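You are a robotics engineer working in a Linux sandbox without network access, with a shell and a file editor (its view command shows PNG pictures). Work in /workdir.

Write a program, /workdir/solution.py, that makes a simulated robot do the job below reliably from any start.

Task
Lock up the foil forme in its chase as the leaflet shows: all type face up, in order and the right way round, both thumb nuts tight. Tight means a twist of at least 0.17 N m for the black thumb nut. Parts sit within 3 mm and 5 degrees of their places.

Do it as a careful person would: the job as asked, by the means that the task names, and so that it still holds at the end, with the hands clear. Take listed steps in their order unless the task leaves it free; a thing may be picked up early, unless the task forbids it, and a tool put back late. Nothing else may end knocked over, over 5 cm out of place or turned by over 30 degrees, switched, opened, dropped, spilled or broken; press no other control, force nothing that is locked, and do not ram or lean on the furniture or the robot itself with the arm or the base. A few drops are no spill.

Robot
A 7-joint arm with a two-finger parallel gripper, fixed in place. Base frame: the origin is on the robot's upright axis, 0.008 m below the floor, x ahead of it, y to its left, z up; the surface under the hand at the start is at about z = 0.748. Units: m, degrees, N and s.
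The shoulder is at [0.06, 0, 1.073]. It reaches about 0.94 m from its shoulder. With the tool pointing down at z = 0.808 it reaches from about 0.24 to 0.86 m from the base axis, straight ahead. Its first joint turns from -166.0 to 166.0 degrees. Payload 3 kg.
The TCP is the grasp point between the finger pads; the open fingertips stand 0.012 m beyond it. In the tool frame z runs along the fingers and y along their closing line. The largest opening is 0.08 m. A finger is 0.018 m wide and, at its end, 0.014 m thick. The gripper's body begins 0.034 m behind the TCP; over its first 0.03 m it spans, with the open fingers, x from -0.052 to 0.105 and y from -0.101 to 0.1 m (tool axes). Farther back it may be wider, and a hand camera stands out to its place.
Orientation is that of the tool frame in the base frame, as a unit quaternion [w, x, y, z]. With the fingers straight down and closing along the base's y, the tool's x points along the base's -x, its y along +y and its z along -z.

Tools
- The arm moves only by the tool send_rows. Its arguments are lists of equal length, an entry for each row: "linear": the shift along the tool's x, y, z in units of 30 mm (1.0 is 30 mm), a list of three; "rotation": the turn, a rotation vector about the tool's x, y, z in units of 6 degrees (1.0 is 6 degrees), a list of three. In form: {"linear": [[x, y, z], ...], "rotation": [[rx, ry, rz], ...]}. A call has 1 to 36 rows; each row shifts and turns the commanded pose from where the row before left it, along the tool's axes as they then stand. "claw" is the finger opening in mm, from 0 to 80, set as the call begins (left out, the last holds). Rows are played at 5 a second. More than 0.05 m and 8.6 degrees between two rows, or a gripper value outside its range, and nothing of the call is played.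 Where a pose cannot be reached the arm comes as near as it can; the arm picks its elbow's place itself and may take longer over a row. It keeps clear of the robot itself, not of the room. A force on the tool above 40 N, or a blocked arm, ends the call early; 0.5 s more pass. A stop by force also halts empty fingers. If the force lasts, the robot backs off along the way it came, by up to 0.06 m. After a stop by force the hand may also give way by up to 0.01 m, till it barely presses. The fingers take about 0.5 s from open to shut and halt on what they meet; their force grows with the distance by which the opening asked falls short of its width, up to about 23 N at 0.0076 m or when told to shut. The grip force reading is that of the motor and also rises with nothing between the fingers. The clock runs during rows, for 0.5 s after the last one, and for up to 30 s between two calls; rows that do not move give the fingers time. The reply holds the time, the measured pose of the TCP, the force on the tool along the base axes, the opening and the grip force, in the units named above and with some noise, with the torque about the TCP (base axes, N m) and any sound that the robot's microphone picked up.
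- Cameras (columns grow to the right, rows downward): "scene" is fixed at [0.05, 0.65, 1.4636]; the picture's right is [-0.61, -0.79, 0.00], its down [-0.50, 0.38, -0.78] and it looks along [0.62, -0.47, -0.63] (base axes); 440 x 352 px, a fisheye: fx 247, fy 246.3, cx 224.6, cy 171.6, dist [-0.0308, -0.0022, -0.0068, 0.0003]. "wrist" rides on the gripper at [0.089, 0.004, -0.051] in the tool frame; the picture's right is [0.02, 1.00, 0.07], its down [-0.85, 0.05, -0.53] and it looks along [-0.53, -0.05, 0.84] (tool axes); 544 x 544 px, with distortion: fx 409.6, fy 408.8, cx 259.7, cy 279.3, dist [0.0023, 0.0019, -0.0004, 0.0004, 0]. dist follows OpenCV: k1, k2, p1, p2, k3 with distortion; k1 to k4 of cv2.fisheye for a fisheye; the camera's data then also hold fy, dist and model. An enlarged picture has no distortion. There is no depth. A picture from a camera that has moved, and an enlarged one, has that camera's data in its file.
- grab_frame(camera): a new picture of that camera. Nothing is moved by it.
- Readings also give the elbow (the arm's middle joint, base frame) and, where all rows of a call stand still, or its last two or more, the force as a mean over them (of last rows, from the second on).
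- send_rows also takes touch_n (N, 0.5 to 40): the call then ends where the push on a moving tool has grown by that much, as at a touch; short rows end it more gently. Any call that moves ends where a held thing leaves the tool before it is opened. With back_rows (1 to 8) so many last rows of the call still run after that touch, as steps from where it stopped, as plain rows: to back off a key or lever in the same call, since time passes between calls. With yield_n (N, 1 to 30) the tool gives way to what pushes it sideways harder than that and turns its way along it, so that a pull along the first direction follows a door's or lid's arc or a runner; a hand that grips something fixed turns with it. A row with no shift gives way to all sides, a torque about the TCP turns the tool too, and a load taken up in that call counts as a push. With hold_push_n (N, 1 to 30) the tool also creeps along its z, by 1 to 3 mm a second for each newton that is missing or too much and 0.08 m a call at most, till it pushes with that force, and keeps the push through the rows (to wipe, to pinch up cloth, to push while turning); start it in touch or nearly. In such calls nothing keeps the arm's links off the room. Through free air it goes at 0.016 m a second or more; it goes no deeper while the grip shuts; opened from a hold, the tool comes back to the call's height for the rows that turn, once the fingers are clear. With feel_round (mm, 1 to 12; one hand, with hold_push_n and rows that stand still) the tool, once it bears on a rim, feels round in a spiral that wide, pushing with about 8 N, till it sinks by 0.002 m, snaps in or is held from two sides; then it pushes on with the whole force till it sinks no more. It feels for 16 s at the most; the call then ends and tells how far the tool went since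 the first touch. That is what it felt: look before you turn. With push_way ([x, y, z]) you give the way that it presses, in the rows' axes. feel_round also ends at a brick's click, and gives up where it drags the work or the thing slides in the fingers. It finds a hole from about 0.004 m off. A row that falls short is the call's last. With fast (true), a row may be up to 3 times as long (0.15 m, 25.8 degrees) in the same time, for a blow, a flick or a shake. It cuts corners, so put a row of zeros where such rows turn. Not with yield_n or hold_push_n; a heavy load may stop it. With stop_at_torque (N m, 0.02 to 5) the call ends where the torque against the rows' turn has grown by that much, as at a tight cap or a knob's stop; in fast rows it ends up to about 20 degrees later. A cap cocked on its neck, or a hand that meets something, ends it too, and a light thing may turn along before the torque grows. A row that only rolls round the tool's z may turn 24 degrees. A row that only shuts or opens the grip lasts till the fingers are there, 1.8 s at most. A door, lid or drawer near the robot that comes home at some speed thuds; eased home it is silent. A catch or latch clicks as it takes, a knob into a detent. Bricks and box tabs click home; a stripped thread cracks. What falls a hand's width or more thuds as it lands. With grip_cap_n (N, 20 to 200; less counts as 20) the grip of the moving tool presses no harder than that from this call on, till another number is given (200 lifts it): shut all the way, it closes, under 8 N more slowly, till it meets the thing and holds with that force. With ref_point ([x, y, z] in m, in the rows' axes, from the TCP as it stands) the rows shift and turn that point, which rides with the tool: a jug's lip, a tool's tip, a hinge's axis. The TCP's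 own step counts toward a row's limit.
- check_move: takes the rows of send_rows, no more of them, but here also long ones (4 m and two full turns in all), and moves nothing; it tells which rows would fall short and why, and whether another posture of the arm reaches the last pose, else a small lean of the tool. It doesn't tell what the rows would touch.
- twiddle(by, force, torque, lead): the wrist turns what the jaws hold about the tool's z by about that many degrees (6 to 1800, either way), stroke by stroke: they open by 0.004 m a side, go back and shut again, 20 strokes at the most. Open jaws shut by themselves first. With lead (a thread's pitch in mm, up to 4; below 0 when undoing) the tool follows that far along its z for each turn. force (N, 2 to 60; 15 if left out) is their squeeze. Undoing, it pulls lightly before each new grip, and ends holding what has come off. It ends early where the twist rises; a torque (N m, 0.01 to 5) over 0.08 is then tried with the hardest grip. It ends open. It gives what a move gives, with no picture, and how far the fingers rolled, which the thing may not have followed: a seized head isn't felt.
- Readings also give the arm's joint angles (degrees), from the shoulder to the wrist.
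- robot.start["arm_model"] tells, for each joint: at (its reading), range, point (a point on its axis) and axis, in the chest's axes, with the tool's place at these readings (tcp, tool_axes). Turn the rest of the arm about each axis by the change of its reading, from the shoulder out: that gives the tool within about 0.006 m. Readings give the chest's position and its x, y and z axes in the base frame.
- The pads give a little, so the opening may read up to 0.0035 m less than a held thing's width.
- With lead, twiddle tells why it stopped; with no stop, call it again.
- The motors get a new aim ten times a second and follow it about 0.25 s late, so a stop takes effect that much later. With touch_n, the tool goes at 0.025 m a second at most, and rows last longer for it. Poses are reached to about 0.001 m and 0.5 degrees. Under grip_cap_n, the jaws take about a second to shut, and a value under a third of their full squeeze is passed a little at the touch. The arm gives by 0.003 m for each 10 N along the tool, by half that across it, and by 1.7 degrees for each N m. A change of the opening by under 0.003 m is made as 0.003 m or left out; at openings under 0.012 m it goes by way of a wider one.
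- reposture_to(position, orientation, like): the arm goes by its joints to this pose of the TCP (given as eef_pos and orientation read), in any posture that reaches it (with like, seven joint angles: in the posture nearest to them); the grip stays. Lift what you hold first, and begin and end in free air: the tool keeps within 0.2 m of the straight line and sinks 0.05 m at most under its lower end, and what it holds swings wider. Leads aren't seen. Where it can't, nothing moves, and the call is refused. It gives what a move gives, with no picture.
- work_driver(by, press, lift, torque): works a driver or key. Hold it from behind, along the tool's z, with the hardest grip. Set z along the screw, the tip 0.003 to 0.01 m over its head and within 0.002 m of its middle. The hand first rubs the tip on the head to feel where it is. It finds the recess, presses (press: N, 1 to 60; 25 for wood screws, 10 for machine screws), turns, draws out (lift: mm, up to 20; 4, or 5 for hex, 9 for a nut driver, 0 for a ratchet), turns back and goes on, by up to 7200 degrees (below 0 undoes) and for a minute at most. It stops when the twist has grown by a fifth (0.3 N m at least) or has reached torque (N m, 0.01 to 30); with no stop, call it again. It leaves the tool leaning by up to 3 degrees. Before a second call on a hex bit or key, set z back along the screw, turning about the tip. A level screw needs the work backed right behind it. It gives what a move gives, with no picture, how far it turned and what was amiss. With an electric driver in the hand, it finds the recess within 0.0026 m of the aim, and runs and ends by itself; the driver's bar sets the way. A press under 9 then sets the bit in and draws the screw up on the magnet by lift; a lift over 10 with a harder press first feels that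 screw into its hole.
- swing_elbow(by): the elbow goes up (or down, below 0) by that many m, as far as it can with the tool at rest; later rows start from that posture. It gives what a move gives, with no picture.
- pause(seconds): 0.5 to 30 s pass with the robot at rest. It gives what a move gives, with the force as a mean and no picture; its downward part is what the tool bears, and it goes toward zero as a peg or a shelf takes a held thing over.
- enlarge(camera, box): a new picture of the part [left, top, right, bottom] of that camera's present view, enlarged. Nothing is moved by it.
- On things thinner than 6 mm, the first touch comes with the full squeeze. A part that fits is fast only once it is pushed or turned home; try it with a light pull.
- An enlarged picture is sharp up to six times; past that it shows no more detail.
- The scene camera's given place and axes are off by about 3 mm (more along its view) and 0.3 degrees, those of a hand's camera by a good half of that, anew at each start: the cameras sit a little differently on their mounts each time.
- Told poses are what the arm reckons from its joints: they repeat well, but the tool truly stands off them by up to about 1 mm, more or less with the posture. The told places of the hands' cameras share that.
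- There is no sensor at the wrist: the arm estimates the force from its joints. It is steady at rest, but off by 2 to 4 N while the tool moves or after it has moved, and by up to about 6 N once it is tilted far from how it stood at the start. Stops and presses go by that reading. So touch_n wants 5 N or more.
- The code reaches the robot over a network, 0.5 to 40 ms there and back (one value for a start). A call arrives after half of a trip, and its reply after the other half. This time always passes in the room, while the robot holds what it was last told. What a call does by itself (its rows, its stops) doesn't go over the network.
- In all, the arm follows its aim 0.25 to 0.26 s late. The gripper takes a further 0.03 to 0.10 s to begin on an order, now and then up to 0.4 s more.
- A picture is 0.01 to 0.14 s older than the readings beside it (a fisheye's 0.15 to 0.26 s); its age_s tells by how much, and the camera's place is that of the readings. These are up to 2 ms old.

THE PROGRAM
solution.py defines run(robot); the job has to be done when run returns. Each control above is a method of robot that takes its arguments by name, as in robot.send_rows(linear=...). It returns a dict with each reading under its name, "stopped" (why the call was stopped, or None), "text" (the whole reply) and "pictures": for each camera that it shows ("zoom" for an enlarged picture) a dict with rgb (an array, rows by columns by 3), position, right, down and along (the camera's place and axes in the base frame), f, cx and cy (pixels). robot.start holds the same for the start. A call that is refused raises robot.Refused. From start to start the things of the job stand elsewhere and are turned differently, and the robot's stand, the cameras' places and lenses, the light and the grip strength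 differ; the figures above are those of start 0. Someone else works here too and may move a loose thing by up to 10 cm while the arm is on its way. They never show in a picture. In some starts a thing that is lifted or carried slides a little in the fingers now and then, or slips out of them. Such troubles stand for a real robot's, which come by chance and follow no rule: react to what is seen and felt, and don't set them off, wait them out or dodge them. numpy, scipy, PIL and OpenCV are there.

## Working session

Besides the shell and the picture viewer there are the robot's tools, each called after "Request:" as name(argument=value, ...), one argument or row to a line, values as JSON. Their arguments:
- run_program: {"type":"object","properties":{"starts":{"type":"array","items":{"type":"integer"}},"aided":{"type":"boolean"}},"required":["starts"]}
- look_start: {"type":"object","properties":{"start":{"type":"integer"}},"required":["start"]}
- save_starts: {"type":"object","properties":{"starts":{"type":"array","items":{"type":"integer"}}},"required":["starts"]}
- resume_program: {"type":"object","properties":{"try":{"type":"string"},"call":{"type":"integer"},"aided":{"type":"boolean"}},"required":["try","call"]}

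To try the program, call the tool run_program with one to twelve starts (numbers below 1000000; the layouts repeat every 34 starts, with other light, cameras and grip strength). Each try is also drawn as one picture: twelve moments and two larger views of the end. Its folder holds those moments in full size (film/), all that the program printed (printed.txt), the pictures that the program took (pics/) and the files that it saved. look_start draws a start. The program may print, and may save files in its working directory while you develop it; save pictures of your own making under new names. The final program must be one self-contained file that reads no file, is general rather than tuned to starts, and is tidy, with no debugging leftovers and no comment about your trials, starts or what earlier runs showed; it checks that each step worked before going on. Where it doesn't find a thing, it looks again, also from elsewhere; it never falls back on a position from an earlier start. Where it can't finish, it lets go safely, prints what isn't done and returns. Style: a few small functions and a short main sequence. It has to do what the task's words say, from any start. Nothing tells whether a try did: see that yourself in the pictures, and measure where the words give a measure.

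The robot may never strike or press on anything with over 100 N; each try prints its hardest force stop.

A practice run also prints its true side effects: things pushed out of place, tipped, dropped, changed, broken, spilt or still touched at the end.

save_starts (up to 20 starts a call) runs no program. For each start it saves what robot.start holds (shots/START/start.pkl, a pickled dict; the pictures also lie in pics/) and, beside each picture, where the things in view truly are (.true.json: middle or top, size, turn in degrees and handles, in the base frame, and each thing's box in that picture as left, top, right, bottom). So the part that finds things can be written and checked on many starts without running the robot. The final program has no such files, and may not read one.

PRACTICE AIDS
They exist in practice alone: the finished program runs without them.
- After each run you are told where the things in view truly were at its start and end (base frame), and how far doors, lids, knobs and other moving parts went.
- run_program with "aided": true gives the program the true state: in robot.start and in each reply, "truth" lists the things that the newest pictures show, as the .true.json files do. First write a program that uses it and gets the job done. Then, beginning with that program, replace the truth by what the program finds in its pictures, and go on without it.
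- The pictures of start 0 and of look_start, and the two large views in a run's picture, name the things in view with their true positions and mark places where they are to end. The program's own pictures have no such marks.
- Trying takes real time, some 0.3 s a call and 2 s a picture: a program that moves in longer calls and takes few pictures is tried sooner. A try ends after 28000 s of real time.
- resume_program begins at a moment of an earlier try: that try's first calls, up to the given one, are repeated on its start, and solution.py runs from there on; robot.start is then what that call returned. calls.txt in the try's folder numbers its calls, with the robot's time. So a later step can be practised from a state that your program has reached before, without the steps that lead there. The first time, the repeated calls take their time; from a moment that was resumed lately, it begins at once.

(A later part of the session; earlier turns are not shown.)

```bash
cd /workdir && cat src/g_job.py src/e_bench.py
```

```text
# ---------------------------------------------------------------- the job

def in_chase(kind, x, y, yaw=0.0, z=0.0):
    return Thing(np.array([x, y, z]) * MM + FLOOR * UP, turn("z", yaw), kind, score=1.0)


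# The leaflet's steps 2 to 9, in the chase's frame (mm; the head of the forme lies toward +y).
PLACES = [in_chase(*place) for place in (
    ("red", -27.5, 78.8), ("rule", -27.5, 63.8),
    ("peace", -81.7, 39.6), ("level", -45.6, 39.6), ("enter", -9.4, 39.6), ("exit", 26.7, 39.6),
    ("reglet", -27.5, 15.5),
    ("flower", -85.7, -5.7), ("seven", -60.6, -5.7), ("two", -38.5, -5.7), ("nought", -16.5, -5.7),
    ("two", 5.6, -5.7), ("flower", 30.7, -5.7),
    ("rule", -27.5, -27.0), ("green", -27.5, -45.0),
    ("green", 57.0, 15.8, 90),
    ("quoin", -27.2, -72.6), ("quoin", 84.6, 15.7, 90),
    ("nut", -27.2, -72.6, 0, 12), ("nut", 84.6, 15.7, 0, 12))]
LEFT, HEAD = np.array([-1.0, 0.0, 0.0]), np.array([0.0, 1.0, 0.0])
THREAD = 6 * MM
PITCH = 1 * MM
TIGHT = 0.19
ATTEMPTS = 9


def landings(place):
    """The grips with which a part can go into the chase, each with the spot where it lands."""
    if place.kind == "nut":
        return [(grip, place) for grip in grips(place, range(0, 360, 30))]
    if place.kind == "quoin":
        return [(grip, place.slid(0, 0.3)) for grip in grips(place, (90, 270))]
    if place.kind == "green":
        # Beside the forme there is no room for a finger, so the grip lies beyond the forme's end.
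        offset, spot = (42, place.slid(44, -2)) if place.yaw == 0 else (-58, place.slid(-28, -2))
        return [(grip, spot) for grip in grips(place, (0, 180), (offset,))]
    if place.kind in TYPE:
        return [(grip, place.slid(0.7, -19)) for grip in grips(place, (0, 180))]
    spots = [place.slid(0.7, -back) for back in (19, 24, 35, 50)]
    return [(grip, spot) for spot in spots if spot.pos[1] > STUDS[0, 1] + 0.02
            for grip in grips(place, (0, 180), (0, 18, -18, 36, -36, 54, -54))]


def fetch(bench, place):
    """Brings a part for a place over its landing spot, and gives that spot in the chase's frame."""
    options = [(grip, bench.chase @ spot) for grip, spot in landings(place)]
    for _ in range(8):
        parts = [part for part in bench.loose if part.kind == place.kind]
        if not parts:
            raise Trouble(f"no {place.kind} is to be seen")
        for part in parts:
            if plan := plan_pick(bench, bench.obstacles(without=part), part, options):
                spot = bench.chase.inverse @ plan[3]
                pick(bench, *plan[:3])
                bench.travel((plan[3] @ plan[1]).shifted(0.033 * UP))
                bench.see_chase()
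                return spot
        if not any(make_room(bench, part, functools.partial(plan_pick, bench, bench.obstacles(without=part), options=options))
                   for part in parts):
            break
    raise Trouble(f"there is no room to take the {place.kind}")


def lay_in(bench, spot):
    """Lowers the held part to the floor, clear of its left neighbour, moves it up to that and lets go."""
    arm, pose = bench.arm, bench.chase @ spot @ bench.held.inverse
    left = bench.chase.rot @ LEFT * (0.0 if spot.kind in ("green", "quoin") else 0.004)
    arm.go(pose.shifted(0.03 * UP - left))
    arm.touch(pose.shifted(-left), -UP)
    slid = arm.pose.pos[2] - pose.pos[2]
    if slid > 0.007 or not holds(arm, grip_width(bench.held, bench.held.inverse)):
        raise Trouble(f"the {spot.kind} did not get down to the floor")
    if left.any():
        arm.move(pose.shifted((slid + 0.003) * UP - left), pose.shifted((slid + 0.003) * UP), step=0.005, touch_n=7)
        arm.touch(arm.pose.shifted(-0.003 * UP), -UP, before=0.003)
    bench.set.append(spot)
    let_go(bench)


def look_at_set(bench, index):
    """Takes a close look at a part in the chase."""
    arm, part = bench.arm, bench.set[index]
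    poses = [bench.chase @ arm.viewpoint(part.top, part.rot @ tool_down(angle), 0.17)
             for angle in ((60, 90, 120, 240, 270, 300) if part.size[0] > WIDEST else (0, 90, 180, 270))]
    bench.travel(min(poses, key=lambda pose: (bench.room(bench.tall, pose, WIDEST) < 0.008,
                                              abs(arm.wrist(pose)[0] - arm.wrist(arm.pose)[0]))))
    bench.see_chase()
    bench.set[index] = bench.chase.inverse @ bench.see(bench.chase @ part)
    return bench.set[index]


def push_home(bench, index, way):
    part, place = bench.set[index], PLACES[index]
    distance = (place.pos - part.pos) @ way
    push(bench, bench.chase @ replace(part, rot=place.rot), bench.chase.rot @ way, distance)
    bench.set[index] = replace(part, rot=place.rot).shifted((distance + 0.5 * MM) * way)


def slide_home(bench, index, way):
    part = bench.set[index]
    shift = way * ((PLACES[index].pos - part.pos) @ way)
    poses = presses(bench.chase @ part, (bench.chase @ part).yaw + np.array([90, 270, 0, 180]), (0,))
    drag(bench, max(poses, key=lambda pose: min(bench.room(bench.tall, end, 0.0) for end in (
        pose, pose.shifted(bench.chase.rot @ shift)))), bench.chase.rot @ shift)
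    bench.set[index] = part.shifted(shift)


def sits(part, place, within, angle=4.0):
    turned = wrap(part.yaw - place.yaw, SYMMETRY[part.kind]) * (part.kind != "nut")
    return np.linalg.norm(part.pos - place.pos) < within and abs(turned) < angle


def seat(bench, index):
    """Closes a part up to its neighbours."""
    place = PLACES[index]
    along, inward = place.rot @ LEFT, place.rot @ HEAD
    for attempt in range(6):
        part = look_at_set(bench, index)
        short, slack = place.pos - part.pos, max(attempt - 2, 0) * 0.4 * MM
        if place.kind in BORES:
            break
        if place.kind == "green" and abs(short @ along) > 1.5 * MM + slack:
            slide_home(bench, index, along)
        elif short @ inward > 0.5 * MM + slack or abs(wrap(part.yaw - place.yaw)) > 2.5:
            push_home(bench, index, inward)
        elif place.kind != "green" and short @ along > 1.1 * MM + slack:
            push_home(bench, index, along)
        else:
            break
    if not sits(part, place, 2.8 * MM):
        raise Trouble(f"the {place.kind} does not go home")


def free_stroke(bench, place):
    """The hand's pose at a nut from which it can roll farthest, and how far."""
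    poses = [bench.chase @ place @ grip for grip in grips(place, range(0, 360, 10))]
    poses.sort(key=lambda pose: bench.arm.wrist(pose)[0])
    runs = itertools.groupby(poses, lambda pose: bench.room(bench.tall, pose, WIDEST) > 3 * MM)
    free = max((list(run) for clear, run in runs if clear), key=len, default=[])
    if len(free) < 4:
        raise Trouble("there is no room to turn the nut")
    steps = min(len(free) - 1, 15)
    return free[(len(free) - 1 - steps) // 2], 10.0 * steps


def start_nut(bench, place):
    """Sets the held nut on its stud and turns it until a light pull shows that the thread has taken."""
    arm = bench.arm
    pose, arc = free_stroke(bench, place)
    pose = pose.shifted(bench.chase.world(place.pos) + THREAD * UP - pose.world(bench.held.pos))
    bench.travel(pose.shifted(0.012 * UP))
    if not arm.touch(pose, -UP):
        raise Trouble("the nut missed its stud")
    arm.go(arm.pose.slid(0, 0, 0, 1.5), arm.pose.slid(0, 0, arc, 1.5))
    if not arm.move(arm.pose.shifted(0.007 * UP), step=0.002, touch_n=7):
        raise Trouble("the thread did not take")
    arm.claw(arm.gap + 0.01)
    bench.held = None
    bench.set.append(place)


def tighten(bench, place):
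    """Runs a nut down stroke by stroke, until two strokes have ended against more than the twist asked for."""
    arm = bench.arm
    pose, arc = free_stroke(bench, place)
    pose, wide = pose.shifted(0.002 * UP), place.size[0] + 0.01
    arm.claw(wide)
    bench.travel(pose.shifted(0.02 * UP))
    arm.go(pose, step=0.005, touch_n=9)
    turns, tight = 0.0, 0
    # The knurls pass on most twist at certain angles, so the strokes differ in length.
    for angle in itertools.cycle(arc - np.array([0.0, 15.0, 7.5, 22.5])):
        arm.claw(0.0)
        if not holds(arm, place.size[0]) or turns > 2 * THREAD / PITCH:
            arm.claw(wide)
            raise Trouble("the nut does not get tight")
        arm.move(pose.slid(0, 0, angle))
        loaded = arm.state["torque"][2]
        arm.claw(wide)
        turns += angle / 360.0
        tight += loaded - arm.state["torque"][2] > TIGHT and turns > 0.85 * THREAD / PITCH
        if tight >= 2 and turns > THREAD / PITCH + 0.5:
            return
        arm.go(pose)


def empty_hand(bench):
    """Sets down what the hand still holds, or notes where it was lost."""
    arm = bench.arm
    if not bench.held:
        return
    part, obstacles = arm.pose @ bench.held, bench.obstacles()
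    arm.claw(0.0)
    if arm.gap < SHUT:
        bench.held = None
        bench.loose.append(part.fallen_flat().resting_on(bench.ground(part.middle)).guessed)
        return
    for posed in (replace(part, rot=turn("z", part.yaw)), part):
        for spot in free_spots(bench, obstacles, posed):
            if bench.room(obstacles, spot @ bench.held.inverse, arm.gap + 0.004) > 0.004:
                return put_down(bench, spot)
    raise Trouble(f"there is nowhere to lay the {part.kind}")


def misplaced(bench, within):
    """The set parts, by number and last first, that a look from above doesn't show in their places."""
    bench.seek_chase()
    wrong = []
    for index, place in enumerate(PLACES[:len(bench.set)]):
        with contextlib.suppress(Trouble):
            if sits(bench.chase.inverse @ bench.see(bench.chase @ bench.set[index]), place, within):
                continue
        wrong.insert(0, index)
    return wrong


def recover(bench, index, attempt):
    """Empties the hand, looks anew at where everything is, and puts right what has fallen or shifted."""
    empty_hand(bench)
    bench.seek_chase()
    laid = len(bench.set) > index and PLACES[index].kind != "nut"
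    if laid:
        bench.loose.append((bench.chase @ bench.set.pop()).guessed)
    bench.look_again(0.75 if attempt < 3 else 0.66)
    place = bench.chase @ PLACES[index]
    for part in [part for part in bench.loose if laid and attempt % 3 and part.kind == place.kind and part.face_up]:
        for twin in twins(part):
            if sits(twin, place, 0.05, 10.0) and twin.lean < 1.0 and abs(twin.pos[2] - place.pos[2]) < MM:
                bench.swap(part)
                bench.set.append(bench.chase.inverse @ replace(twin, score=1.0))
    tidy_up(bench)
    for earlier in misplaced(bench, 2 * MM):
        with contextlib.suppress(Trouble):
            seat(bench, earlier)


def set_part(bench, index):
    """Fills one place of the leaflet; after any trouble it looks again and has another go."""
    place = PLACES[index]
    for attempt in range(ATTEMPTS):
        try:
            if attempt:
                recover(bench, index, attempt)
            if len(bench.set) == index:
                (start_nut if place.kind == "nut" else lay_in)(bench, fetch(bench, place))
            if place.kind == "nut":
                tighten(bench, place)
            return seat(bench, index)
        except (Trouble, bench.arm.robot.Refused) as trouble:
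            reason = trouble
    raise Trouble(f"{reason}; still to be set: {', '.join(place.kind for place in PLACES[index:])}")


def run(robot):
    arm = Arm(robot)
    try:
        bench = Bench(arm)
        for index in range(len(PLACES)):
            set_part(bench, index)
        bench.seek_chase()
    except (Trouble, robot.Refused) as trouble:
        print(f"The forme is not locked up: {trouble}")


CARRY = 0.04


class Bench:
    """What is known of the bench. Set parts are kept in the chase's frame, a held part in the tool's."""

    def __init__(self, arm):
        self.arm = arm
        chase = find_chase(arm, TABLE)
        views = circle_chase(arm, chase)
        chase = head_up(views, calibrate(arm, views, chase))
        self.chase = calibrate(arm, views, chase, feel_table(arm, chase))
        self.table = self.chase.pos[2]
        self.white = table_colour(views, self.chase)
        self.loose, self.set, self.held, self.blocked, self.surveys = [], [], None, [], 0
        bearings = arm.bearing(self.chase.pos) + np.arange(50, -51, -10)
        self.tall = tall_things(list(look_round(arm, self.table, bearings, *OUTWARD_ARC)), self.table)
        self.loose = self.survey()
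        self.area = Delaunay(np.vstack([thing.corners()[:, :2] for thing in self.loose + [self.chase]]))

    def survey(self):
        """Looks over the whole bench for the loose parts, each time from other spots."""
        bearings = self.arm.bearing(self.chase.pos) + np.arange(-60, 61, 20) + wrap(7.0 * self.surveys, 20.0)
        wanted = [place.kind for place in PLACES[len(self.set):]]
        self.surveys += 1
        finds = []
        for arc, way in zip(SURVEY_ARCS + (OUTWARD_ARC,), (1, -1, 1)):
            if arc != OUTWARD_ARC or len(agreed(finds, wanted)) < len(wanted):
                for view in look_round(self.arm, self.table, bearings[::way], *arc):
                    finds += self.parts_in(view, sorted(set(wanted)))
        return agreed(finds, wanted)

    def look_again(self, least):
        """Surveys anew, and examines every part that is not simply where it was."""
        found, doubtful = self.survey(), {part.kind for part in self.loose if not (part.score and self.ready(part))}
        astray = []
        for old in sorted(self.loose, key=lambda part: part.score):
            if same := [part for part in found if part.kind == old.kind and old.score and self.ready(old)
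                        and sits(part, old, 0.004)]:
                found.remove(same[0])
                self.swap(old, same[0])
            else:
                astray.append(old)
        self.loose = [part.guessed if part in astray else part for part in self.loose]
        for old in sorted(astray, key=lambda part: part.kind not in TYPE or part.kind in doubtful):
            hints = [part for part in found if part.kind == old.kind]
            hints = [part for part in hints if not any(same_spot(part, other) for other in self.loose if other.score)]
            if hints and old.kind in TYPE and old.kind not in doubtful:
                self.swap(old, hints[0])
            else:
                seen = filter(None, (self.examine(hint, least) for hint in hints[:1] + [old]))
                self.swap(old, next(seen, (hints + [old])[0]))
        for part in found:
            count = sum(other.kind == part.kind for other in self.loose + self.set)
            if count < sum(place.kind == part.kind for place in PLACES):
                self.loose += [] if any(same_spot(part, other) for other in self.loose) else [part]

    def swap(self, old, *new):
        """Takes the loose part at old's spot off the list, and puts others on."""
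        self.loose.remove(min(self.loose, key=lambda part: np.linalg.norm(part.pos - old.pos) + (part.kind != old.kind)))
        self.loose += new

    def ready(self, part):
        """Whether a loose part stands face up on the table."""
        return part.face_up and part.lean < 1.0 and part.pos[2] < self.table + 0.003

    def ground(self, point):
        """The spot under a point, on the table or on the floor of the chase."""
        return np.r_[point[:2], self.table + FLOOR * (self.chase.distance(point) < 0)]

    def examine(self, hint, least=0.75):
        """Finds out from all sides how a part near hint lies. None if it isn't there."""
        known = [thing for thing in self.things() if thing.score]
        views = self.circle(hint.top, 0.28, 0.0)
        if len(views) < 3:
            return None
        hunt = Hunt(views, hint, self.table, known + [self.chase], self.white)
        part = max(hunt.best(), hunt.best(), key=lambda thing: thing.score)
        if part.score < least:
            return None
        if part.kind not in ("nut", "reglet"):
            part = with_face(self.circle(part.top, 0.22, 15.0, part.middle + 0.04 * LIES[:, 0]), part, known)
        elif np.allclose(part.size / MM, SIZES[part.kind]):
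            part.lie = np.eye(3)
        part = part.on_lowest_side()
        if part.lean > 5.0 or np.abs(part.corners()[::2, 2] - self.ground(part.pos)[2] + MM).max() > 0.005:
            return part.shifted(MM * UP)
        part = part.fallen_flat().resting_on(self.ground(part.middle))
        if part.kind not in TYPE or not part.face_up:
            return part
        finds = [thing for view in views for thing in detect(view, [part.kind], part.pos, 0.035, self.white)]
        return next(iter(agreed(finds, [part.kind])), None)

    def parts_in(self, view, kinds):
        """The loose parts that a picture shows on the table and on the floor of the chase."""
        parts = [thing for thing in detect(view, kinds, middle_of(view, self.table), 0.4, self.white)
                 if self.chase.distance(thing.pos) > 0 and np.linalg.norm((thing.pos - self.arm.shoulder)[:2]) < 1.02]
        if view.sees(self.chase.corners()).mean() > 0.7:
            parts += [thing for thing in detect(view, kinds, self.chase.pos + FLOOR * UP, 0.16, self.white)
                      if self.chase.distance(thing.pos) < 0
                      and not any(same_spot(thing, self.chase @ part) for part in self.set)]
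        return parts

    def things(self, without=None):
        things = [self.chase @ part for part in self.set] + self.loose
        return [thing for thing in things if without is None or np.linalg.norm(thing.pos - without.pos) > MM]

    def obstacles(self, without=None):
        return np.vstack([self.tall, self.chase.skin()] + [thing.skin() for thing in self.things(without)])

    def room(self, obstacles, pose, gap):
        """The hand's clearance at a pose; below zero where it can't go, or can't come and go."""
        arm, back = self.arm, pose.slid(0, 0, 0, -50)
        if not arm.reaches(pose) or hand_bottom(pose, gap) < self.table + 0.5 * MM:
            return -1.0
        if any(np.abs(pose.pos - old.pos).max() < 0.004 and np.abs(pose.rot - old.rot).max() < 0.1 for old in self.blocked):
            return -1.0
        if pose.rot[2, 2] > -0.96 and (pose.rot[:, 2] @ level(arm.bearing(pose.pos)) < -0.5 or not all(
                arm.reaches(near, 0.0) and hand_clearance(self.tall, near, gap) > 0 for near in (back, back.shifted(0.04 * UP)))):
            return -1.0
        return hand_clearance(obstacles, pose, gap)

    def passes(self, obstacles, pose):
        """Whether the hand and its load are high enough at a pose, and keep off these obstacles."""
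        if self.held:
            load = (pose @ self.held).on_lowest_side()
            lowest = load.corners()[:, 2].min()
            if lowest < self.table + CARRY or np.any(load.distance(obstacles[obstacles[:, 2] > lowest - 0.008]) < 0.008):
                return False
        return (hand_bottom(pose, self.arm.gap) > self.table + CARRY
                and hand_clearance(obstacles, pose, self.arm.gap) > 0.008)

    def travel(self, goal):
        """Goes up, across and down to a pose, as low as is safe; a tilted hand goes upright if it has to."""
        arm, obstacles = self.arm, self.obstacles()
        obstacles = obstacles[obstacles[:, 2] > self.table + CARRY - 0.008]
        if self.held and arm.gap < SHUT:
            raise Trouble(f"the {self.held.kind} has slipped out")
        arm.lift_elbow(self.table + 0.3)
        upright = not all(arm.reaches(pose, 0.0) for pose in arm.line(arm.pose, goal, 0.02)[2:-3])
        for height in self.table + np.array([0.055, 0.061, 0.075, 0.1, 0.14, 0.18, 0.22, 0.28, 0.36]):
            route = [pose.shifted(max(height - pose.pos[2], 0.0) * UP) for pose in (arm.pose, goal)]
            route[1:1] = [arm.upright(pose) for pose in route if upright]
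            if all(self.passes(obstacles, pose) for leg in zip(route, route[1:]) for pose in arm.line(*leg, 0.02)):
                break
        arm.go(*route, goal)

    def see_chase(self):
        """Brings the chase's pose up to date from where the hand is."""
        others = self.things() + [self.arm.pose @ part for part in [self.held] if part]
        chase = fit([self.arm.look()], self.chase, (3, 1.5, 0.8), others)
        if chase.score < 0.5:
            raise Trouble("the chase is no longer where it was")
        self.chase = chase

    def seek_chase(self):
        """Looks at the chase from above, and searches for it if it has been moved."""
        arm = self.arm
        for attempt in range(2):
            self.travel(arm.viewpoint(self.chase.pos, tool_down(arm.bearing(self.chase.pos)), 0.33))
            arm.claw(WIDEST)
            chase = fit([arm.look()], self.chase, (6, 4, 2.5, 1.2), self.things())
            if chase.score > 0.7:
                self.chase = chase
                return
            found = find_chase(arm, self.table)
            found = found.shifted((self.table - found.pos[2]) * UP)
            self.chase = min(twins(found), key=lambda twin: abs(wrap(twin.yaw - self.chase.yaw)))
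        raise Trouble("the chase is not to be seen")

    def see(self, part, was=None):
        """Takes a close look at a part from where the hand is; was is its entry in the lists, if that lies elsewhere."""
        view, others, fits = self.arm.look(part.corners(0.015)), self.things(without=was or part), []
        for x, y in itertools.product((0, 3.5, -3.5), repeat=2):
            fits.append(fit([view], part.slid(x, y), (3, 2, 1.2, 0.6), others))
            if fits[-1].score > 0.78:
                break
        seen = max(fits, key=lambda thing: thing.score)
        if seen.score < 0.55:
            raise Trouble(f"the {part.kind} is not where it was thought to be")
        return seen

    def circle(self, target, distance, tilt, points=None):
        """Pictures of a spot from all sides that there is room on."""
        arm, obstacles, views = self.arm, self.obstacles(), []
        sides = np.arange(-100, 200, 58)[::1 if arm.wrist(arm.pose)[0] > -45.0 else -1]
        for yaw in arm.bearing(target) + sides:
            poses = [arm.viewpoint(target, tool_down(yaw, tilt + more), distance) for more in (0, -10, 10, -20, -30, -45)]
            poses = [pose for pose in poses if self.room(obstacles, pose, WIDEST) > 0.01 and arm.wrist(pose)[2] > 18.0]
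            if poses:
                self.travel(poses[0])
                if arm.gap < 0.07:
                    arm.claw(WIDEST)
                views.append(arm.look(points))
        return views
```

```bash
cd /workdir && cat dev/x1.py dev/trace.py dev/rep.py dev/ed.py
```

```text
import glob as _g,json as _j
def mine(robot,name='b0.pkl',runs='*'):
    f=robot.start['pictures']['wrist']['f']
    for d in sorted(_g.glob(f'/workdir/runs/{runs}/{name}'))[::-1]:
        d=d[:-len(name)]
        if abs(_j.load(open(sorted(_g.glob(d+'pics/*wrist.json'))[0]))['f']-f)<1e-6: return int(d.split('start')[1][:-1]),d+name
def drop(bench,kind,target,rng,tilt,roll):
    arm=bench.arm
    for part in [p for p in bench.loose if p.kind==kind]:
        plan=plan_pick(bench,bench.obstacles(part),part,[(g,part) for g in any_grips(part)[:4]])
        if plan: break
    else: return None
    pick(bench,*plan[:3]);target=part.pos if target is None else target
    for k in range(80):
        pose=Pose(target*[1,1,0]+(bench.table+.061+.0006*roll)*UP,tool_down(rng.uniform(0,360),-tilt)@turn('x',roll))
        if bench.room(bench.obstacles(),pose,WIDEST)>.006 and (pose@bench.held).distance(bench.tall[bench.tall[:,2]<bench.table+.1]).min()>.01: break
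        target=target-.002*level(arm.bearing(target))
    bench.travel(pose);arm.claw(arm.gap+.006);arm.go(pose.shifted(.02*UP));note('REP DROP',kind,tilt,roll)
def retry(bench,f,first=True):
    for a in range(1-first,6):
        try:
            if a: recover(bench,len(bench.set),a)
            f();return True
        except (Trouble,R_[0].Refused): pass
def run(robot):
    s,f=mine(robot,runs='024*');robot=traced(robot);arm=Arm(robot);bench=restore(arm,f);rng=np.random.default_rng(s+SEED)
    try:
        if s in PROBE:
            PLACES[:]=[PLACES[16],PLACES[18]]+PLACES[:16]+[PLACES[17],PLACES[19]];place=PLACES[1]
            retry(bench,lambda:lay_in(bench,fetch(bench,PLACES[0])));retry(bench,lambda:start_nut(bench,fetch(bench,place)))
            pose,arc=free_stroke(bench,place);pose=pose.shifted(.002*UP);arm.go(pose)
            def probe(t,tag):
                arm.claw(0);st=arm.play([pose.slid(0,0,a) for a in np.arange(2,43,2)],stop_at_torque=t);note('REP',tag,t,st,'%.0f'%wrap(pose.yaw-arm.pose.yaw));arm.claw(.034);arm.go(pose)
            def tw(t,tag):
                arm.state=robot.twiddle(by=60,force=60,torque=t);note('REP tw',tag,t,arm.state['stopped'],arm.state.get('fingers rolled'),arm.state.get('strokes'),'%.0f'%wrap(pose.yaw-arm.pose.yaw));arm.go(pose)
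            for t in(.15,.15,.2,.2,.2,.25,.25): probe(t,'free')
            for t in(.15,.2,.2): tw(t,'free')
            for k in range(int(1800/arc)+1): arm.claw(0);arm.move(pose.slid(0,0,arc));arm.claw(.034);arm.go(pose)
            save(bench,'seated.pkl');note('REP seated at',robot.n)
            for t in(.2,.2,.25,.25,.3,.3,.35,.35,.4,.5): probe(t,'seated')
            for t in(.17,.2,.25,.3,.4): tw(t,'seated')
            arm.go(pose.shifted(.1*UP));return
        spots=[bench.chase.world(np.array([x,y,0])*MM) for x,y in rng.permutation([(-80,70),(107,-30),(-107,-50),(30,-95),(60,85),(-20,-65)])]
        for k,(kind,over,tilt,roll) in enumerate(DROPS[s]):
            try: drop(bench,kind,spots[k] if over else None,rng,tilt,roll)
            except Trouble: pass
            if not retry(bench,lambda:0,False): note('REP GAVE UP');return
        note('REP DONE')
    except Exception: note('CRASH',_tb.format_exc()[-700:])
SEED=0;PROBE=(3,6)
DROPS={0:[('rule',0,0,45),('two',1,50,0),('nut',1,0,0)],1:[('red',0,0,50),('exit',0,50,0),('quoin',1,0,0)],2:[('flower',1,50,0),('rule',1,0,30),('nut',0,50,0)],
       5:[('nought',0,50,0),('green',1,0,50),('quoin',0,0,50)],7:[('peace',1,50,0),('reglet',1,0,0),('rule',0,0,45)],8:[('quoin',1,50,0),('seven',1,50,0),('green',0,0,50)]}


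import pickle as _pk, time as _time, traceback as _tb
np.set_printoptions(precision=2,suppress=True,linewidth=200)
_LOG=[None]
def note(*a):
    if _LOG[0] is None: _LOG[0]=open('trace.txt','w')
    print(*a,file=_LOG[0],flush=True)
class Traced:
    def __init__(s,r): s.r=r;s.start=r.start;s.Refused=r.Refused;s.n=0;s.truth=r.start.get('truth')
    def __getattr__(s,name):
        def f(**k):
            o={a:b for a,b in k.items() if a not in('linear','rotation','like','orientation','position','camera')}
            who='/'.join(x.name for x in _tb.extract_stack()[:-1] if x.name not in('run','_run_module_as_main','_run_code','<module>','f','play','w','_run','main','<listcomp>','sp','rc','set_part','move'))[-60:]
            try: x=getattr(s.r,name)(**k)
            except s.Refused as e: note('  REFUSED',name,who,o,str(e)[:300]);raise
            s.n+=1
            for p in x.get('pictures',{}).values(): p['n']=s.n
            if x.get('truth'): s.truth=x['truth']
            if 'eef_pos' in x and name not in('grab_frame','enlarge'):
                note(' ',s.n,name[:4],who,len(k.get('linear',[])),o or '',np.array(x['eef_pos'])*1e3,'F',np.round(x['force'],1),'T %.2f w %.1f g %.0f'%(x['torque'][2],x['gripper_width']*1e3,x['grasp_force']),'q',np.round(x['joint angles']).astype(int),'STOP '+str(x['stopped'])[11:70] if x['stopped'] else '',*[f'SOUND {v}' for a,v in x.items() if 'sound' in a or 'heard' in a])
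                if name=='twiddle' or 'feel_round' in k or 'hold_push_n' in k: note('   ',{a:b for a,b in x.items() if a not in('text','truth','pictures','eef_pos','orientation','force','joint angles','elbow','chest position','chest axes','gripper_width','grasp_force')})
            else: note(' ',s.n,name,who,o or '')
            return x
        return f
def _kind(n): return [k for k in ('chase','reglet','green','red','rule','quoin','nut','peace','level','enter','exit','flower','seven','two','nought','') if k in n][0]
def _tt(t): return Thing(np.array(t['centre'][:2]+[t['foot_top_z'][0]]),turn('z',t['yaw']),_kind(t['name']),t['foot_top_z'][1]-t['foot_top_z'][0])
def true(robot,kind,near=None):
    L=[_tt(t) for t in robot.truth or [] if _kind(t['name'])==kind]
    if not L: return None
    return L[0] if near is None else min(L,key=lambda t:np.linalg.norm(t.pos-near))
def _d(a,b):
    if a is None or b is None: return 'None'
    return '%s %.1f'%(b.local(a.pos)/MM,wrap(a.yaw-b.yaw,SYMMETRY.get(getattr(b,'kind',''),360)))
def _hook(owner,name,after):
    f=owner[name] if isinstance(owner,dict) else getattr(owner,name)
    def w(*a,**k):
        r=f(*a,**k);after(r,*a);return r
    owner.__setitem__(name,w) if isinstance(owner,dict) else setattr(owner,name,w)
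_F=[]
def _fit(r,views,thing,*a):
    who=_tb.extract_stack()[-3].name
    if R_[0] and who!='settle':
        if not _F: _F.append(open('fits.pkl','wb'))
        T=lambda t:(t.pos,t.rot,t.kind,t.score,t.lie);v=views[0]
        _pk.dump(dict(who=who,pic={k:x for k,x in v.picture.items() if k!='rgb'},eye=v.eye,axes=v.axes,fingers=[T(f) for f in v.fingers],guess=T(thing),got=T(r),others=[T(o) for o in (a[1] if len(a)>1 else [])]),_F[0]);_F[0].flush()
    if R_[0] and _tb.extract_stack()[-3].name in('see','see_chase'):
        t=true(R_[0],r.kind,r.pos);note('fit',r.kind,'%.2f'%r.score,'moved',_d(r,thing),'vs true',_d(r,t))
R_=[None]
def save(bench,name):
    T=lambda t:t and (t.pos,t.rot,t.kind,t.score,t.lie)
    _pk.dump(dict(n=R_[0].n,err=bench.arm.camera_error,chase=T(bench.chase),held=T(bench.held),loose=[T(t) for t in bench.loose],set=[T(t) for t in bench.set],rest={k:v for k,v in vars(bench).items() if k in('table','white','tall','area','surveys')}),open(name,'wb'))
def restore(arm,name):
    D=_pk.load(open(name,'rb'));b=Bench.__new__(Bench);b.arm=arm;arm.camera_error=D['err'];b.surveys=1;b.blocked=[];vars(b).update(D['rest']);b.held=D.get('held') and Thing(*D['held'])
    b.chase=Thing(*D['chase']);b.loose=[Thing(*t) for t in D['loose']];b.set=[Thing(*t) for t in D['set']];return b
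def traced(robot):
    R_[0]=Traced(robot);G=globals();_hook(G,'fit',_fit)
    def init(s,m): Exception.__init__(s,m);note('TROUBLE',R_[0].n,'/'.join(x.name for x in _tb.extract_stack()[-5:-1] if x.name not in('w','sp','set_part','run')),m[:170].replace('the arm was stopped on its way: stopped in ',''))
    Trouble.__init__=init
    _hook(Bench,'survey',lambda r,b:note('SURVEY',R_[0].n,len(r)+len(b.set),[k for k in {p.kind for p in PLACES} if sum(p.kind==k for p in PLACES)!=sum(p.kind==k for p in r+b.set)],[(t.kind,b.chase.local(t.pos)/MM) for t in r if t.pos[2]>b.table+.002]))
    _hook(G,'plan_move',lambda r,b,o,p,w,g:r and note('PLAN',w.__name__,p.kind,'tilts %.0f %.0f'%tuple(np.degrees(np.arcsin((x@r[1]).rot[2,0])) for x in(r[0],r[3]))))
    _hook(Bench,'examine',lambda r,b,h,*a:note('EXAM',R_[0].n,h.kind,r and '%.2f face %s lean %.0f z %.0f moved %.0f chase %.0f'%(r.score,r.lie[:,2].astype(int),r.lean,(r.pos[2]-b.table)/MM,np.linalg.norm(r.middle-h.middle)/MM,b.chase.distance(r.pos)/MM),[(t.get('tilt'),(r.middle-t['centre'])/MM) for t in R_[0].truth or [] if r and _kind(t['name'])==r.kind and np.linalg.norm(r.middle-t['centre'])<.03]))
    _hook(G,'misplaced',lambda r,*a:r and note('MISPLACED',r))
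    _hook(G,'plan_drag',lambda r,b,o,p,g:r and note('PLAN drag',p.kind))
    f=G['set_part']
    def sp(bench,i):
        save(bench,f'b{i}.pkl');note('=====',i,PLACES[i].kind,R_[0].n,bench.arm.state['t']);f(bench,i);note('SET',i,PLACES[i].kind,_d(bench.set[i],PLACES[i]))
    G['set_part']=sp
    g=G['recover']
    def rc(bench,*a): save(bench,f'r{R_[0].n}.pkl');R_[0].r.grab_frame(camera='wrist');R_[0].n+=1;return g(bench,*a)
    G['recover']=rc
    return R_[0]
_run=run
def run(robot):
    try: _run(traced(robot));note('END')
    except Exception: note('CRASH',_tb.format_exc()[-600:])
import sys,glob,re
for d in sorted(glob.glob(f'/workdir/runs/{sys.argv[1]}_start*'),key=lambda d:int(d.split('start')[1])):
    L=open(d+'/trace.txt').read().split('\n');S=[l for l in L if l.startswith('SET')]
    m=max([(sum(float(x)**2 for x in re.search(r'\[(.*)\]',l).group(1).split())**.5,l.split()[1]) for l in S],default=(0,''))
    print(d.split('_')[-1],'set',len(S),'worst %.1f@%s'%m);i=''
    for k,l in enumerate(L):
        if l.startswith('====='): i=l.split()[1]
        if re.match('TROUBLE|PLAN|EXAM|MISP|REP|  REFUSED',l) or l.startswith('SURVEY') and not l.endswith('20 [] []'): print('   ',i,l[:int(sys.argv[2]) if sys.argv[2:] else 130].replace('TROUBLE','!'))
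        if 'SOUND' in l: print('   ',i,l.split()[0],l[l.index('SOUND'):][:60])
        if l.startswith('CRASH'): print('\n'.join(L[k:])[-200:])
import re,glob
def _f(p): return glob.glob(f'/workdir/src/{p}*.py')[0] if '/' not in p else p
def sub(p,a,b,n=1):
    p=_f(p);s=open(p).read();assert a in s,(p,a);t=s.replace(a,b) if n==0 else s.replace(a,b,n);open(p,'w').write(t)
def redef(p,text,name=None):
    """replace a def (top level or method) by text"""
    p=_f(p);s=open(p).read();text=text.strip('\n')
    name=name or re.search(r'def (\w+)',text).group(1)
    m=re.search(r'^( *)def %s\('%name,s,re.M);assert m,name;ind=m.group(1)
    e=re.compile(r'\n\n+(?= {0,%d}\S)|\n*\Z'%len(ind)).search(s,m.end())
    t=s[:m.start()]+text+s[e.start():] if text else s[:m.start()]+s[e.end():]
    t=t.rstrip('\n')+'\n'
    open(p,'w').write(t)
```

```bash
cd /workdir && ls runs/026_start0 | head -30; awk '$1>=118 && $1<=160 || /^(PLAN|EXAM|TROUBLE)/' runs/026_start0/trace.txt | head -60 | cut -c1-190
```

```text
calls.txt
film
film.png
fits.pkl
pics
printed.txt
r1058.pkl
r11.pkl
r255.pkl
r501.pkl
r706.pkl
solution.py
trace.txt
EXAM 105 rule 1.09 face [ 0 -1  0] lean 7 z 0 moved 45 chase 55 [(90, array([-0.26, -0.39, -0.28]))]
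PLAN lifts rule tilts 0 0
  118 grab_frame retry/recover/tidy_up/examine/circle/look 
  119 send retry/recover/tidy_up/examine/circle/travel/go 13  [465.9 213.6 973.7] F [ 0.9  0.4 -0.1] T 0.04 w 79.9 g 0 q [ 22  -7   6 142   1  45  44] 
  120 grab_frame retry/recover/tidy_up/examine/circle/look 
  121 send retry/recover/tidy_up/examine/circle/travel/go 13  [456.  198.  973.7] F [0.9 0.5 1.9] T 0.02 w 79.9 g 0 q [ 25 -10   1 146   1  44 -15] 
  122 grab_frame retry/recover/tidy_up/examine/circle/look 
  123 send retry/recover/tidy_up/examine/circle/travel/go 13  [463.5 181.1 973.8] F [ 1.3 -0.7  0.7] T -0.07 w 79.9 g 0 q [ 29 -10  -4 146  -1  44 -74] 
  124 grab_frame retry/recover/tidy_up/examine/circle/look 
  125 send retry/recover/tidy_up/examine/circle/travel/go 13  [482.5 179.4 974.3] F [1.2 1.1 0.4] T -0.05 w 79.9 g 0 q [  32   -7   -9  142   -2   45 -133] 
  126 grab_frame retry/recover/tidy_up/examine/circle/look 
  127 send retry/recover/tidy_up/examine/circle/travel/go 13  [494.1 193.7 972.8] F [ 1.2 -0.3  0.2] T -0.05 w 79.9 g 0 q [  35   -4  -11  140   -1   45 -191] 
  128 grab_frame retry/recover/tidy_up/examine/circle/look 
  129 send retry/recover/tidy_up/examine/circle/travel/go 8  [507.8 209.6 912.1] F [0.7 0.3 0.3] T 0.12 w 79.9 g 0 q [  36   12  -10  126   -1   57 -189] 
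  130 enlarge retry/recover/tidy_up/examine/circle/look {'box': [202, 134, 319, 250]}
  131 send retry/recover/tidy_up/examine/circle/travel/go 13  [501.9 177.4 911.7] F [0.5 0.4 1.1] T 0.03 w 79.9 g 0 q [  32    8  -13  133   15   52 -149] 
  132 enlarge retry/recover/tidy_up/examine/circle/look {'box': [202, 120, 337, 254]}
  133 send retry/recover/tidy_up/examine/circle/travel/go 13  [471.2 165.2 911.8] F [0.6 2.1 0.7] T 0.04 w 79.9 g 0 q [  32   -2  -13  148   26   34 -102] 
  134 enlarge retry/recover/tidy_up/examine/circle/look {'box': [193, 116, 335, 258]}
  135 send retry/recover/tidy_up/examine/circle/travel/go 13  [444.8 183.9 912.2] F [ 0.3  1.2 -1.2] T -0.04 w 79.9 g 0 q [ 33  -7  -6 160  14  13 -29] 
  136 enlarge retry/recover/tidy_up/examine/circle/look {'box': [208, 137, 320, 249]}
  137 send retry/recover/tidy_up/examine/circle/travel/go 13  [446.7 217.7 911.9] F [0.9 0.  0.7] T 0.00 w 79.9 g 0 q [ 13  -4  16 153 -26  22  69] 
  138 enlarge retry/recover/tidy_up/examine/circle/look {'box': [197, 119, 336, 258]}
  139 send retry/recover/tidy_up/examine/circle/travel/go 13  [483.5 206.6 915. ] F [-0.3  1.2  0.8] T -0.02 w 79.9 g 0 q [ 11   2  16 142 -10  38 109] 
  140 enlarge retry/recover/tidy_up/examine/circle/look {'box': [194, 119, 332, 257]}
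EXAM 140 rule 1.10 face [ 0 -1  0] lean 0 z 0 moved 2 chase 66 [(90, array([ 0.37,  0.61, -0.37]))]
PLAN turnings rule tilts 24 -66
  141 send retry/recover/tidy_up/carry_over/pick/travel/go 12  [543.3 159.9 809.1] F [0.4 1.2 0.3] T 0.26 w 79.9 g 0 q [ -5  29  18 122  10  49  35] 
  142 send retry/recover/tidy_up/carry_over/pick/go 4 {'claw': np.float64(33.300000000000004)} [537.9 162.7 796.4] F [0.4 1.  0.3] T 0.11 w 32.9 g 0 q [ -4  30  18 123  10  47  35] 
  143 send retry/recover/tidy_up/carry_over/pick/go 10 {'touch_n': 9} [525.4 169.3 764.9] F [ 1.8 -0.6  1.5] T 0.14 w 32.9 g 0 q [ -3  33  18 124  10  42  36] 
  144 send retry/recover/tidy_up/carry_over/pick/claw 4 {'claw': 0.0} [525.4 169.4 764.9] F [ 2.2 -0.2  1.5] T 0.14 w 23.0 g 22 q [ -3  33  18 124  10  42  36] 
  145 send retry/recover/tidy_up/carry_over/pick/go 6 {'touch_n': 14} [525.8 169.3 794.9] F [ 0.5 -0.2 -2.1] T -0.03 w 23.0 g 24 q [ -3  29  19 125  10  46  36] 
  146 send retry/recover/tidy_up/carry_over/put_down/travel/go 33  [480.1 187.9 912.7] F [ 1.6  1.  -2.2] T 0.20 w 23.0 g 23 q [  -5   20    9  128   54   81 -149] 
  147 send retry/recover/tidy_up/carry_over/put_down/touch 8 {'touch_n': 9} [481.  188.  884.6] F [-0.1  2.8 -1.8] T 0.34 w 23.0 g 23 q [  -6   24   11  127   53   78 -151] 
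  148 send retry/recover/tidy_up/carry_over/put_down/touch 14 {'touch_n': 6} [481.5 188.5 873.5] F [-1.   1.7 -1.8] T 0.14 w 23.0 g 23 q [  -6   25   11  126   53   78 -152] 
  149 send retry/recover/tidy_up/carry_over/put_down/let_go/claw 4 {'claw': 27.0} [481.6 188.5 873.5] F [0.7 2.6 1.5] T 0.31 w 27.1 g 0 q [  -6   26   11  126   53   78 -152] 
  150 send retry/recover/tidy_up/carry_over/put_down/let_go/go 6  [496.7 161.1 886.9] F [0.4 2.8 0.2] T 0.17 w 27.1 g 0 q [  -8   25    9  123   50   82 -151] 
  151 send retry/recover/tidy_up/examine/circle/travel/go 20  [ 495.1  193.7 1106.1] F [ 0.4 -0.3 -0.2] T -0.06 w 27.1 g 0 q [   8  -14   15  129    4   65 -195] 
  152 send retry/recover/tidy_up/examine/circle/claw 4 {'claw': 80.0} [ 495.1  193.7 1106.1] F [ 0.4 -0.4 -0.2] T -0.06 w 79.9 g 0 q [   8  -14   15  129    4   65 -195] 
  153 grab_frame retry/recover/tidy_up/examine/circle/look 
  154 send retry/recover/tidy_up/examine/circle/travel/go 13  [ 482.7  179.7 1105.1] F [ 0.9  0.8 -0.1] T 0.04 w 79.9 g 0 q [   2  -18   19  132    7   65 -140] 
  155 grab_frame retry/recover/tidy_up/examine/circle/look 
  156 send retry/recover/tidy_up/examine/circle/travel/go 13  [ 464.2  182.3 1105.6] F [0.7 1.  1. ] T -0.05 w 79.9 g 0 q [ -6 -22  28 134  11  66 -84] 
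  157 grab_frame retry/recover/tidy_up/examine/circle/look 
  158 send retry/recover/tidy_up/examine/circle/travel/go 13  [ 456.2  198.7 1105.9] F [1.6 0.2 1. ] T 0.04 w 79.9 g 0 q [-16 -25  38 134  16  68 -28] 
  159 grab_frame retry/recover/tidy_up/examine/circle/look 
  160 send retry/recover/tidy_up/examine/circle/travel/go 13  [ 466.3  214.4 1106.1] F [ 0.1 -0.7  0.3] T -0.10 w 79.9 g 0 q [-27 -26  49 131  21  69  27] 
EXAM 176 rule 1.00 face [0 1 0] lean 0 z 0 moved 71 chase 74 [(90, array([-1.29, -0.62, -0.37]))]
PLAN turnings rule tilts -18 72
EXAM 211 rule 1.02 face [ 0 -1  0] lean 6 z -0 moved 68 chase 76 [(90, array([-1.32,  0.02, -0.47]))]
PLAN lifts rule tilts -0 -0
EXAM 248 rule 1.04 face [ 0 -1  0] lean 0 z 0 moved 2 chase 67 [(90, array([-1.16, -1.  , -0.37]))]
PLAN turnings rule tilts 36 -54
TROUBLE 255 carry_over/put_down/travel/go row 22: the held thing left the tool; the commanded pose is now the measured one
EXAM 350 rule 1.05 face [ 0 -1  0] lean 5 z 0 moved 83 chase 32 [(90, array([-0.44,  0.11, -0.2 ]))]
PLAN lifts rule tilts -0 -0
EXAM 386 rule 1.10 face [0 1 0] lean 0 z 0 moved 2 chase 52 [(90, array([ 0.43,  0.26, -0.37]))]
PLAN turnings rule tilts -24 66
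EXAM 423 rule 1.04 face [ 0 -1  0] lean 6 z 1 moved 80 chase 54 [(90, array([-1.04, -0.25,  0.14]))]
PLAN lifts rule tilts -0 -0
```

```bash
cd /workdir && cat src/b4_fallen.py; grep -n "PLAN\|EXAM\|REP" runs/026_start7/trace.txt | tail -12 | cut -c1-170
```

```text
# ---------------------------------------------------------------- finding a part that has fallen

PLAIN = 0.055


def edge_distances(view):
    """For edges running in each of twelve directions, how far every pixel is from the nearest one."""
    image = np.log(cv2.GaussianBlur(view.rgb, (0, 0), 1.1) + 40.0)
    slopes = np.array([cv2.Sobel(image, cv2.CV_32F, *order) for order in ((1, 0), (0, 1))])
    right, down = 1000 * np.take_along_axis(slopes, np.hypot(*slopes).argmax(-1)[None, ..., None], -1)[..., 0]
    grain = 30 + 1.5 * np.median(np.hypot(right, down))
    edges = cv2.Canny(np.int16(right), np.int16(down), 1.2 * grain, 2 * grain, L2gradient=True) > 0
    runs = heading((down, -right))
    return np.array([cv2.distanceTransform(np.uint8(~edges | (np.abs(wrap(runs - angle, 180)) > 17)), cv2.DIST_L2, 3)
                     for angle in range(0, 180, 15)])


def hallmark(kind, colours):
    """How much each pixel looks like the middle of a kind's face: by its colour, or as a dark bore."""
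    if kind not in BORES:
        own = telltale(kind if kind in HUES else "rule", cv2.blur(colours, (3, 3)))
        return cv2.blur(cv2.morphologyEx(own, cv2.MORPH_CLOSE, np.ones((11, 11))), (7, 7))
    light = np.log(cv2.blur(colours.mean(-1), (3, 3)) + 0.05)
    dips = [cv2.morphologyEx(light, cv2.MORPH_BLACKHAT, np.uint8(line))
            for line in (np.ones((1, 21)), np.ones((21, 1)), np.eye(15), np.eye(15)[::-1])]
    return np.clip(np.min(dips, 0) / 0.3, 0, 1) * (tint(cv2.blur(colours, (15, 15)))[1] < 0.3)


@functools.cache
def wire_frame(kind):
    """Points on a kind's edges, counted from its middle, their directions and the normals of the sides there."""
    half, axes, wires = np.array(SIZES[kind]) * MM / 2, np.eye(3), []
    for face, angle in itertools.product((UP, -UP), range(0, 360, 20)):
        if kind in BORES and angle % 40:
            wires.append((face * half + BORES[kind] / 2 * level(angle), level(angle + 90), face, face))
        if kind == "nut":
            wires.append(((face + level(angle)) * half, level(angle + 90), face, level(angle)))
    for axis, a, b in itertools.product(range(3), (-1, 1), (-1, 1)) if kind != "nut" else []:
        first, second, count = a * axes[axis - 1], b * axes[axis - 2], min(int(half[axis] / 0.005) + 1, 6)
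        wires += [((first + second + share * axes[axis]) * half, axes[axis], first, second)
                  for share in (2 * np.arange(count) + 1) / count - 1]
    return np.array(wires).swapaxes(0, 1)


class Hunt:
    """A search in several pictures for a part that may lie any way up, also on top of the known things."""

    random = np.random.default_rng(0)

    def __init__(self, views, hint, table, known, white):
        kind, middle = hint.kind, np.r_[hint.middle[:2], table]
        self.hint, self.kind, self.middle, self.half = hint, kind, middle, np.array(SIZES[kind]) * MM / 2
        self.clues = [(view, edge_distances(view), hallmark(kind, (view.rgb + 3.0) / white)) for view in views]
        grid = middle + (np.indices((501, 501, 1))[..., 0].transpose(1, 2, 0) - [250, 250, 0]) * MM
        self.heights = np.max([thing.top_at(grid) for thing in known] + [grid[..., 2]], 0)
        self.body = np.array(list(itertools.product(*(np.linspace(-side, side, int(side / 0.005) + 2)
                                                      for side in self.half * (0.8 if kind == "nut" else 1.0)))))

    def over_ground(self, points):
        cells = np.clip((points - self.middle) / MM + 250.5, 0, 500).astype(int)
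        return points[..., 2] - self.heights[cells[..., 0], cells[..., 1]]

    def marked(self, points):
        return np.mean([marks[view.cells(points)] for view, _, marks in self.clues], 0)

    def merit(self, middles, rots, span):
        """For many poses at once, how well the edges fit to within span, and whether the part would rest there."""
        points, along, first, second = (np.tensordot(wires, rots, (1, 2)) for wires in wire_frame(self.kind))
        points, met, seen = points + middles, 0.0, 1.0
        for view, distances, _ in self.clues:
            rays = points - view.eye
            shown = np.minimum(*(np.einsum("ijk,ijk->ij", rays, side) for side in (first, second))) < 0
            across = np.cross(rays, along) @ view.axes
            way = np.rint(heading((across[..., 1], -across[..., 0])) / 15).astype(int) % 12
            miss = distances[way, *view.cells(points)] * view.pixel_size(self.middle)
            met, seen = met + (shown / (1 + (miss / span) ** 2)).sum(0), seen + shown.sum(0)
        gap = self.over_ground(middles + np.tensordot(self.body, rots, (1, 2))).min(0)
        faces = middles + rots[:, :, 2] * np.sign(rots[:, 2:, 2]) * self.half[2]
        inside = faces[None] if self.kind in BORES else middles + 0.7 * (points[::3] - middles)
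        adrift = np.maximum(np.abs(gap) - 0.002 - span, 0) / 0.05 + 0.5 * (self.over_ground(middles) < -0.002)
        return met / seen + 0.3 * self.marked(inside).mean(0) - adrift

    def seeds(self, count):
        """Poses at the spots that bear the part's hallmark, half of them lying flat."""
        spots = self.middle + self.random.uniform((-0.13, -0.13, 0.0), (0.13, 0.13, 0.06), (400000, 3))
        spots = spots[np.abs(self.over_ground(spots) - 0.019) < 0.015]
        odds = (self.marked(spots) + 0.02) ** 5
        spots = self.random.choice(spots, count, p=odds / odds.sum())
        leans = self.random.normal(0.0, 0.35, (count, 3)) * self.random.integers(2, size=(count, 1))
        lies = LIES[np.abs(LIES[:, 2, 0]) * self.half[0] < 0.05]
        rots = (Rotation.from_rotvec(leans).as_matrix() @ turn("z", self.random.uniform(0, 360, (count, 1)))
                @ self.random.choice(lies, count))
        return spots - (self.kind in BORES) * rots[:, :, 2] * np.sign(rots[:, 2:, 2] + 1e-6) * self.half[2], rots

    def best(self):
        """Shakes many poses toward a better fit, ever fewer and ever more finely, and gives the winner."""
        middles, rots = self.seeds(12000)
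        middles[:20], rots[:20] = self.hint.middle, self.hint.rot @ self.hint.lie
        levers = np.sqrt(self.half @ self.half - self.half ** 2)
        for span, kept in ((4 * MM, 500), (2.5 * MM, 200), (1.5 * MM, 60), (0.8 * MM, 20)):
            merits = self.merit(middles, rots, span)
            top = np.argsort(-merits)[:kept]
            middles, rots, merits = middles[top], rots[top], merits[top]
            for _ in range(60):
                shift, twist = self.random.normal(size=(2, kept, 3)) * self.random.random((2, kept, 3)) ** 2 * 1.5 * span
                tried = middles + shift, rots @ Rotation.from_rotvec(twist / levers).as_matrix()
                new = self.merit(*tried, span)
                better = new > merits
                middles[better], rots[better], merits[better] = tried[0][better], tried[1][better], new[better]
        top = merits.argmax()
        return Thing(middles[top] - rots[top, :, 2] * self.half[2], rots[top], self.kind, merits[top]).on_lowest_side()


def pattern(views, thing, others):
    """How much pattern shows on the side that a thing has as its face; PLAIN if no picture shows that side."""
    own = thing.lying(np.eye(3))
    reach = np.minimum(own.size[:2] * 0.38, (0.018, 0.008 if own.kind == "quoin" else 0.018))
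    points = own.world(np.dstack(np.meshgrid(*(np.arange(-side, side, 0.2 * MM) for side in reach), own.size[2])))
    strengths = []
    for view in views:
        seen = ndimage.minimum_filter(view.sees(points, others), 25)
        if unit(view.eye - own.top) @ own.rot[:, 2] > 0.3 and seen.mean() > 0.3:
            light = np.log(view.sample(view.project(points)).mean(-1) + 15.0)
            fine = ndimage.gaussian_filter(light, (1, 8)) - ndimage.gaussian_filter(light, (4, 8))
            strengths.append(np.median(np.abs(fine * seen).max(0)[seen.any(0)]))
    return np.mean(strengths) if strengths else PLAIN


def with_face(views, block, others):
    """The block with its face on the side that shows most pattern; a quoin has its pattern underneath."""
    like = [other for other in (replace(block, lie=lie) for lie in LIES) if np.abs(other.size - block.size).max() < 0.0025]
    best = max(like, key=lambda other: pattern(views, other, others) - 1e-4 * other.lie[2, 2])
    return replace(best, lie=best.lie * [1, -1, -1]) if block.kind == "quoin" else best
124:EXAM 119 peace 0.96 face [0 0 1] lean 0 z 0 moved 1 chase 47 [(0, array([ 0.77,  0.22, -0.01]))]
138:REP DROP reglet 0 0
198:EXAM 190 reglet 1.08 face [0 0 1] lean 1 z 18 moved 10 chase -10 [(0, array([0.82, 0.63, 1.26]))]
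199:PLAN lifts reglet tilts 1 -0
225:EXAM 215 reglet 1.08 face [0 0 1] lean 0 z 0 moved 0 chase 51 [(0, array([0.11, 0.88, 1.34]))]
239:REP DROP rule 0 45
323:EXAM 310 rule 1.07 face [ 0 -1  0] lean 0 z 0 moved 14 chase 166 [(90, array([-0.51, -0.17,  1.34]))]
324:PLAN turnings rule tilts 18 -72
360:EXAM 345 rule 1.01 face [ 0 -1  0] lean 0 z 0 moved 0 chase 206 [(90, array([0.66, 0.12, 1.34]))]
361:PLAN turnings rule tilts -30 54
397:EXAM 380 rule 0.98 face [0 0 1] lean 0 z 0 moved 3 chase 194 [(0, array([ 0.69,  0.56, -0.01]))]
402:REP DONE
```

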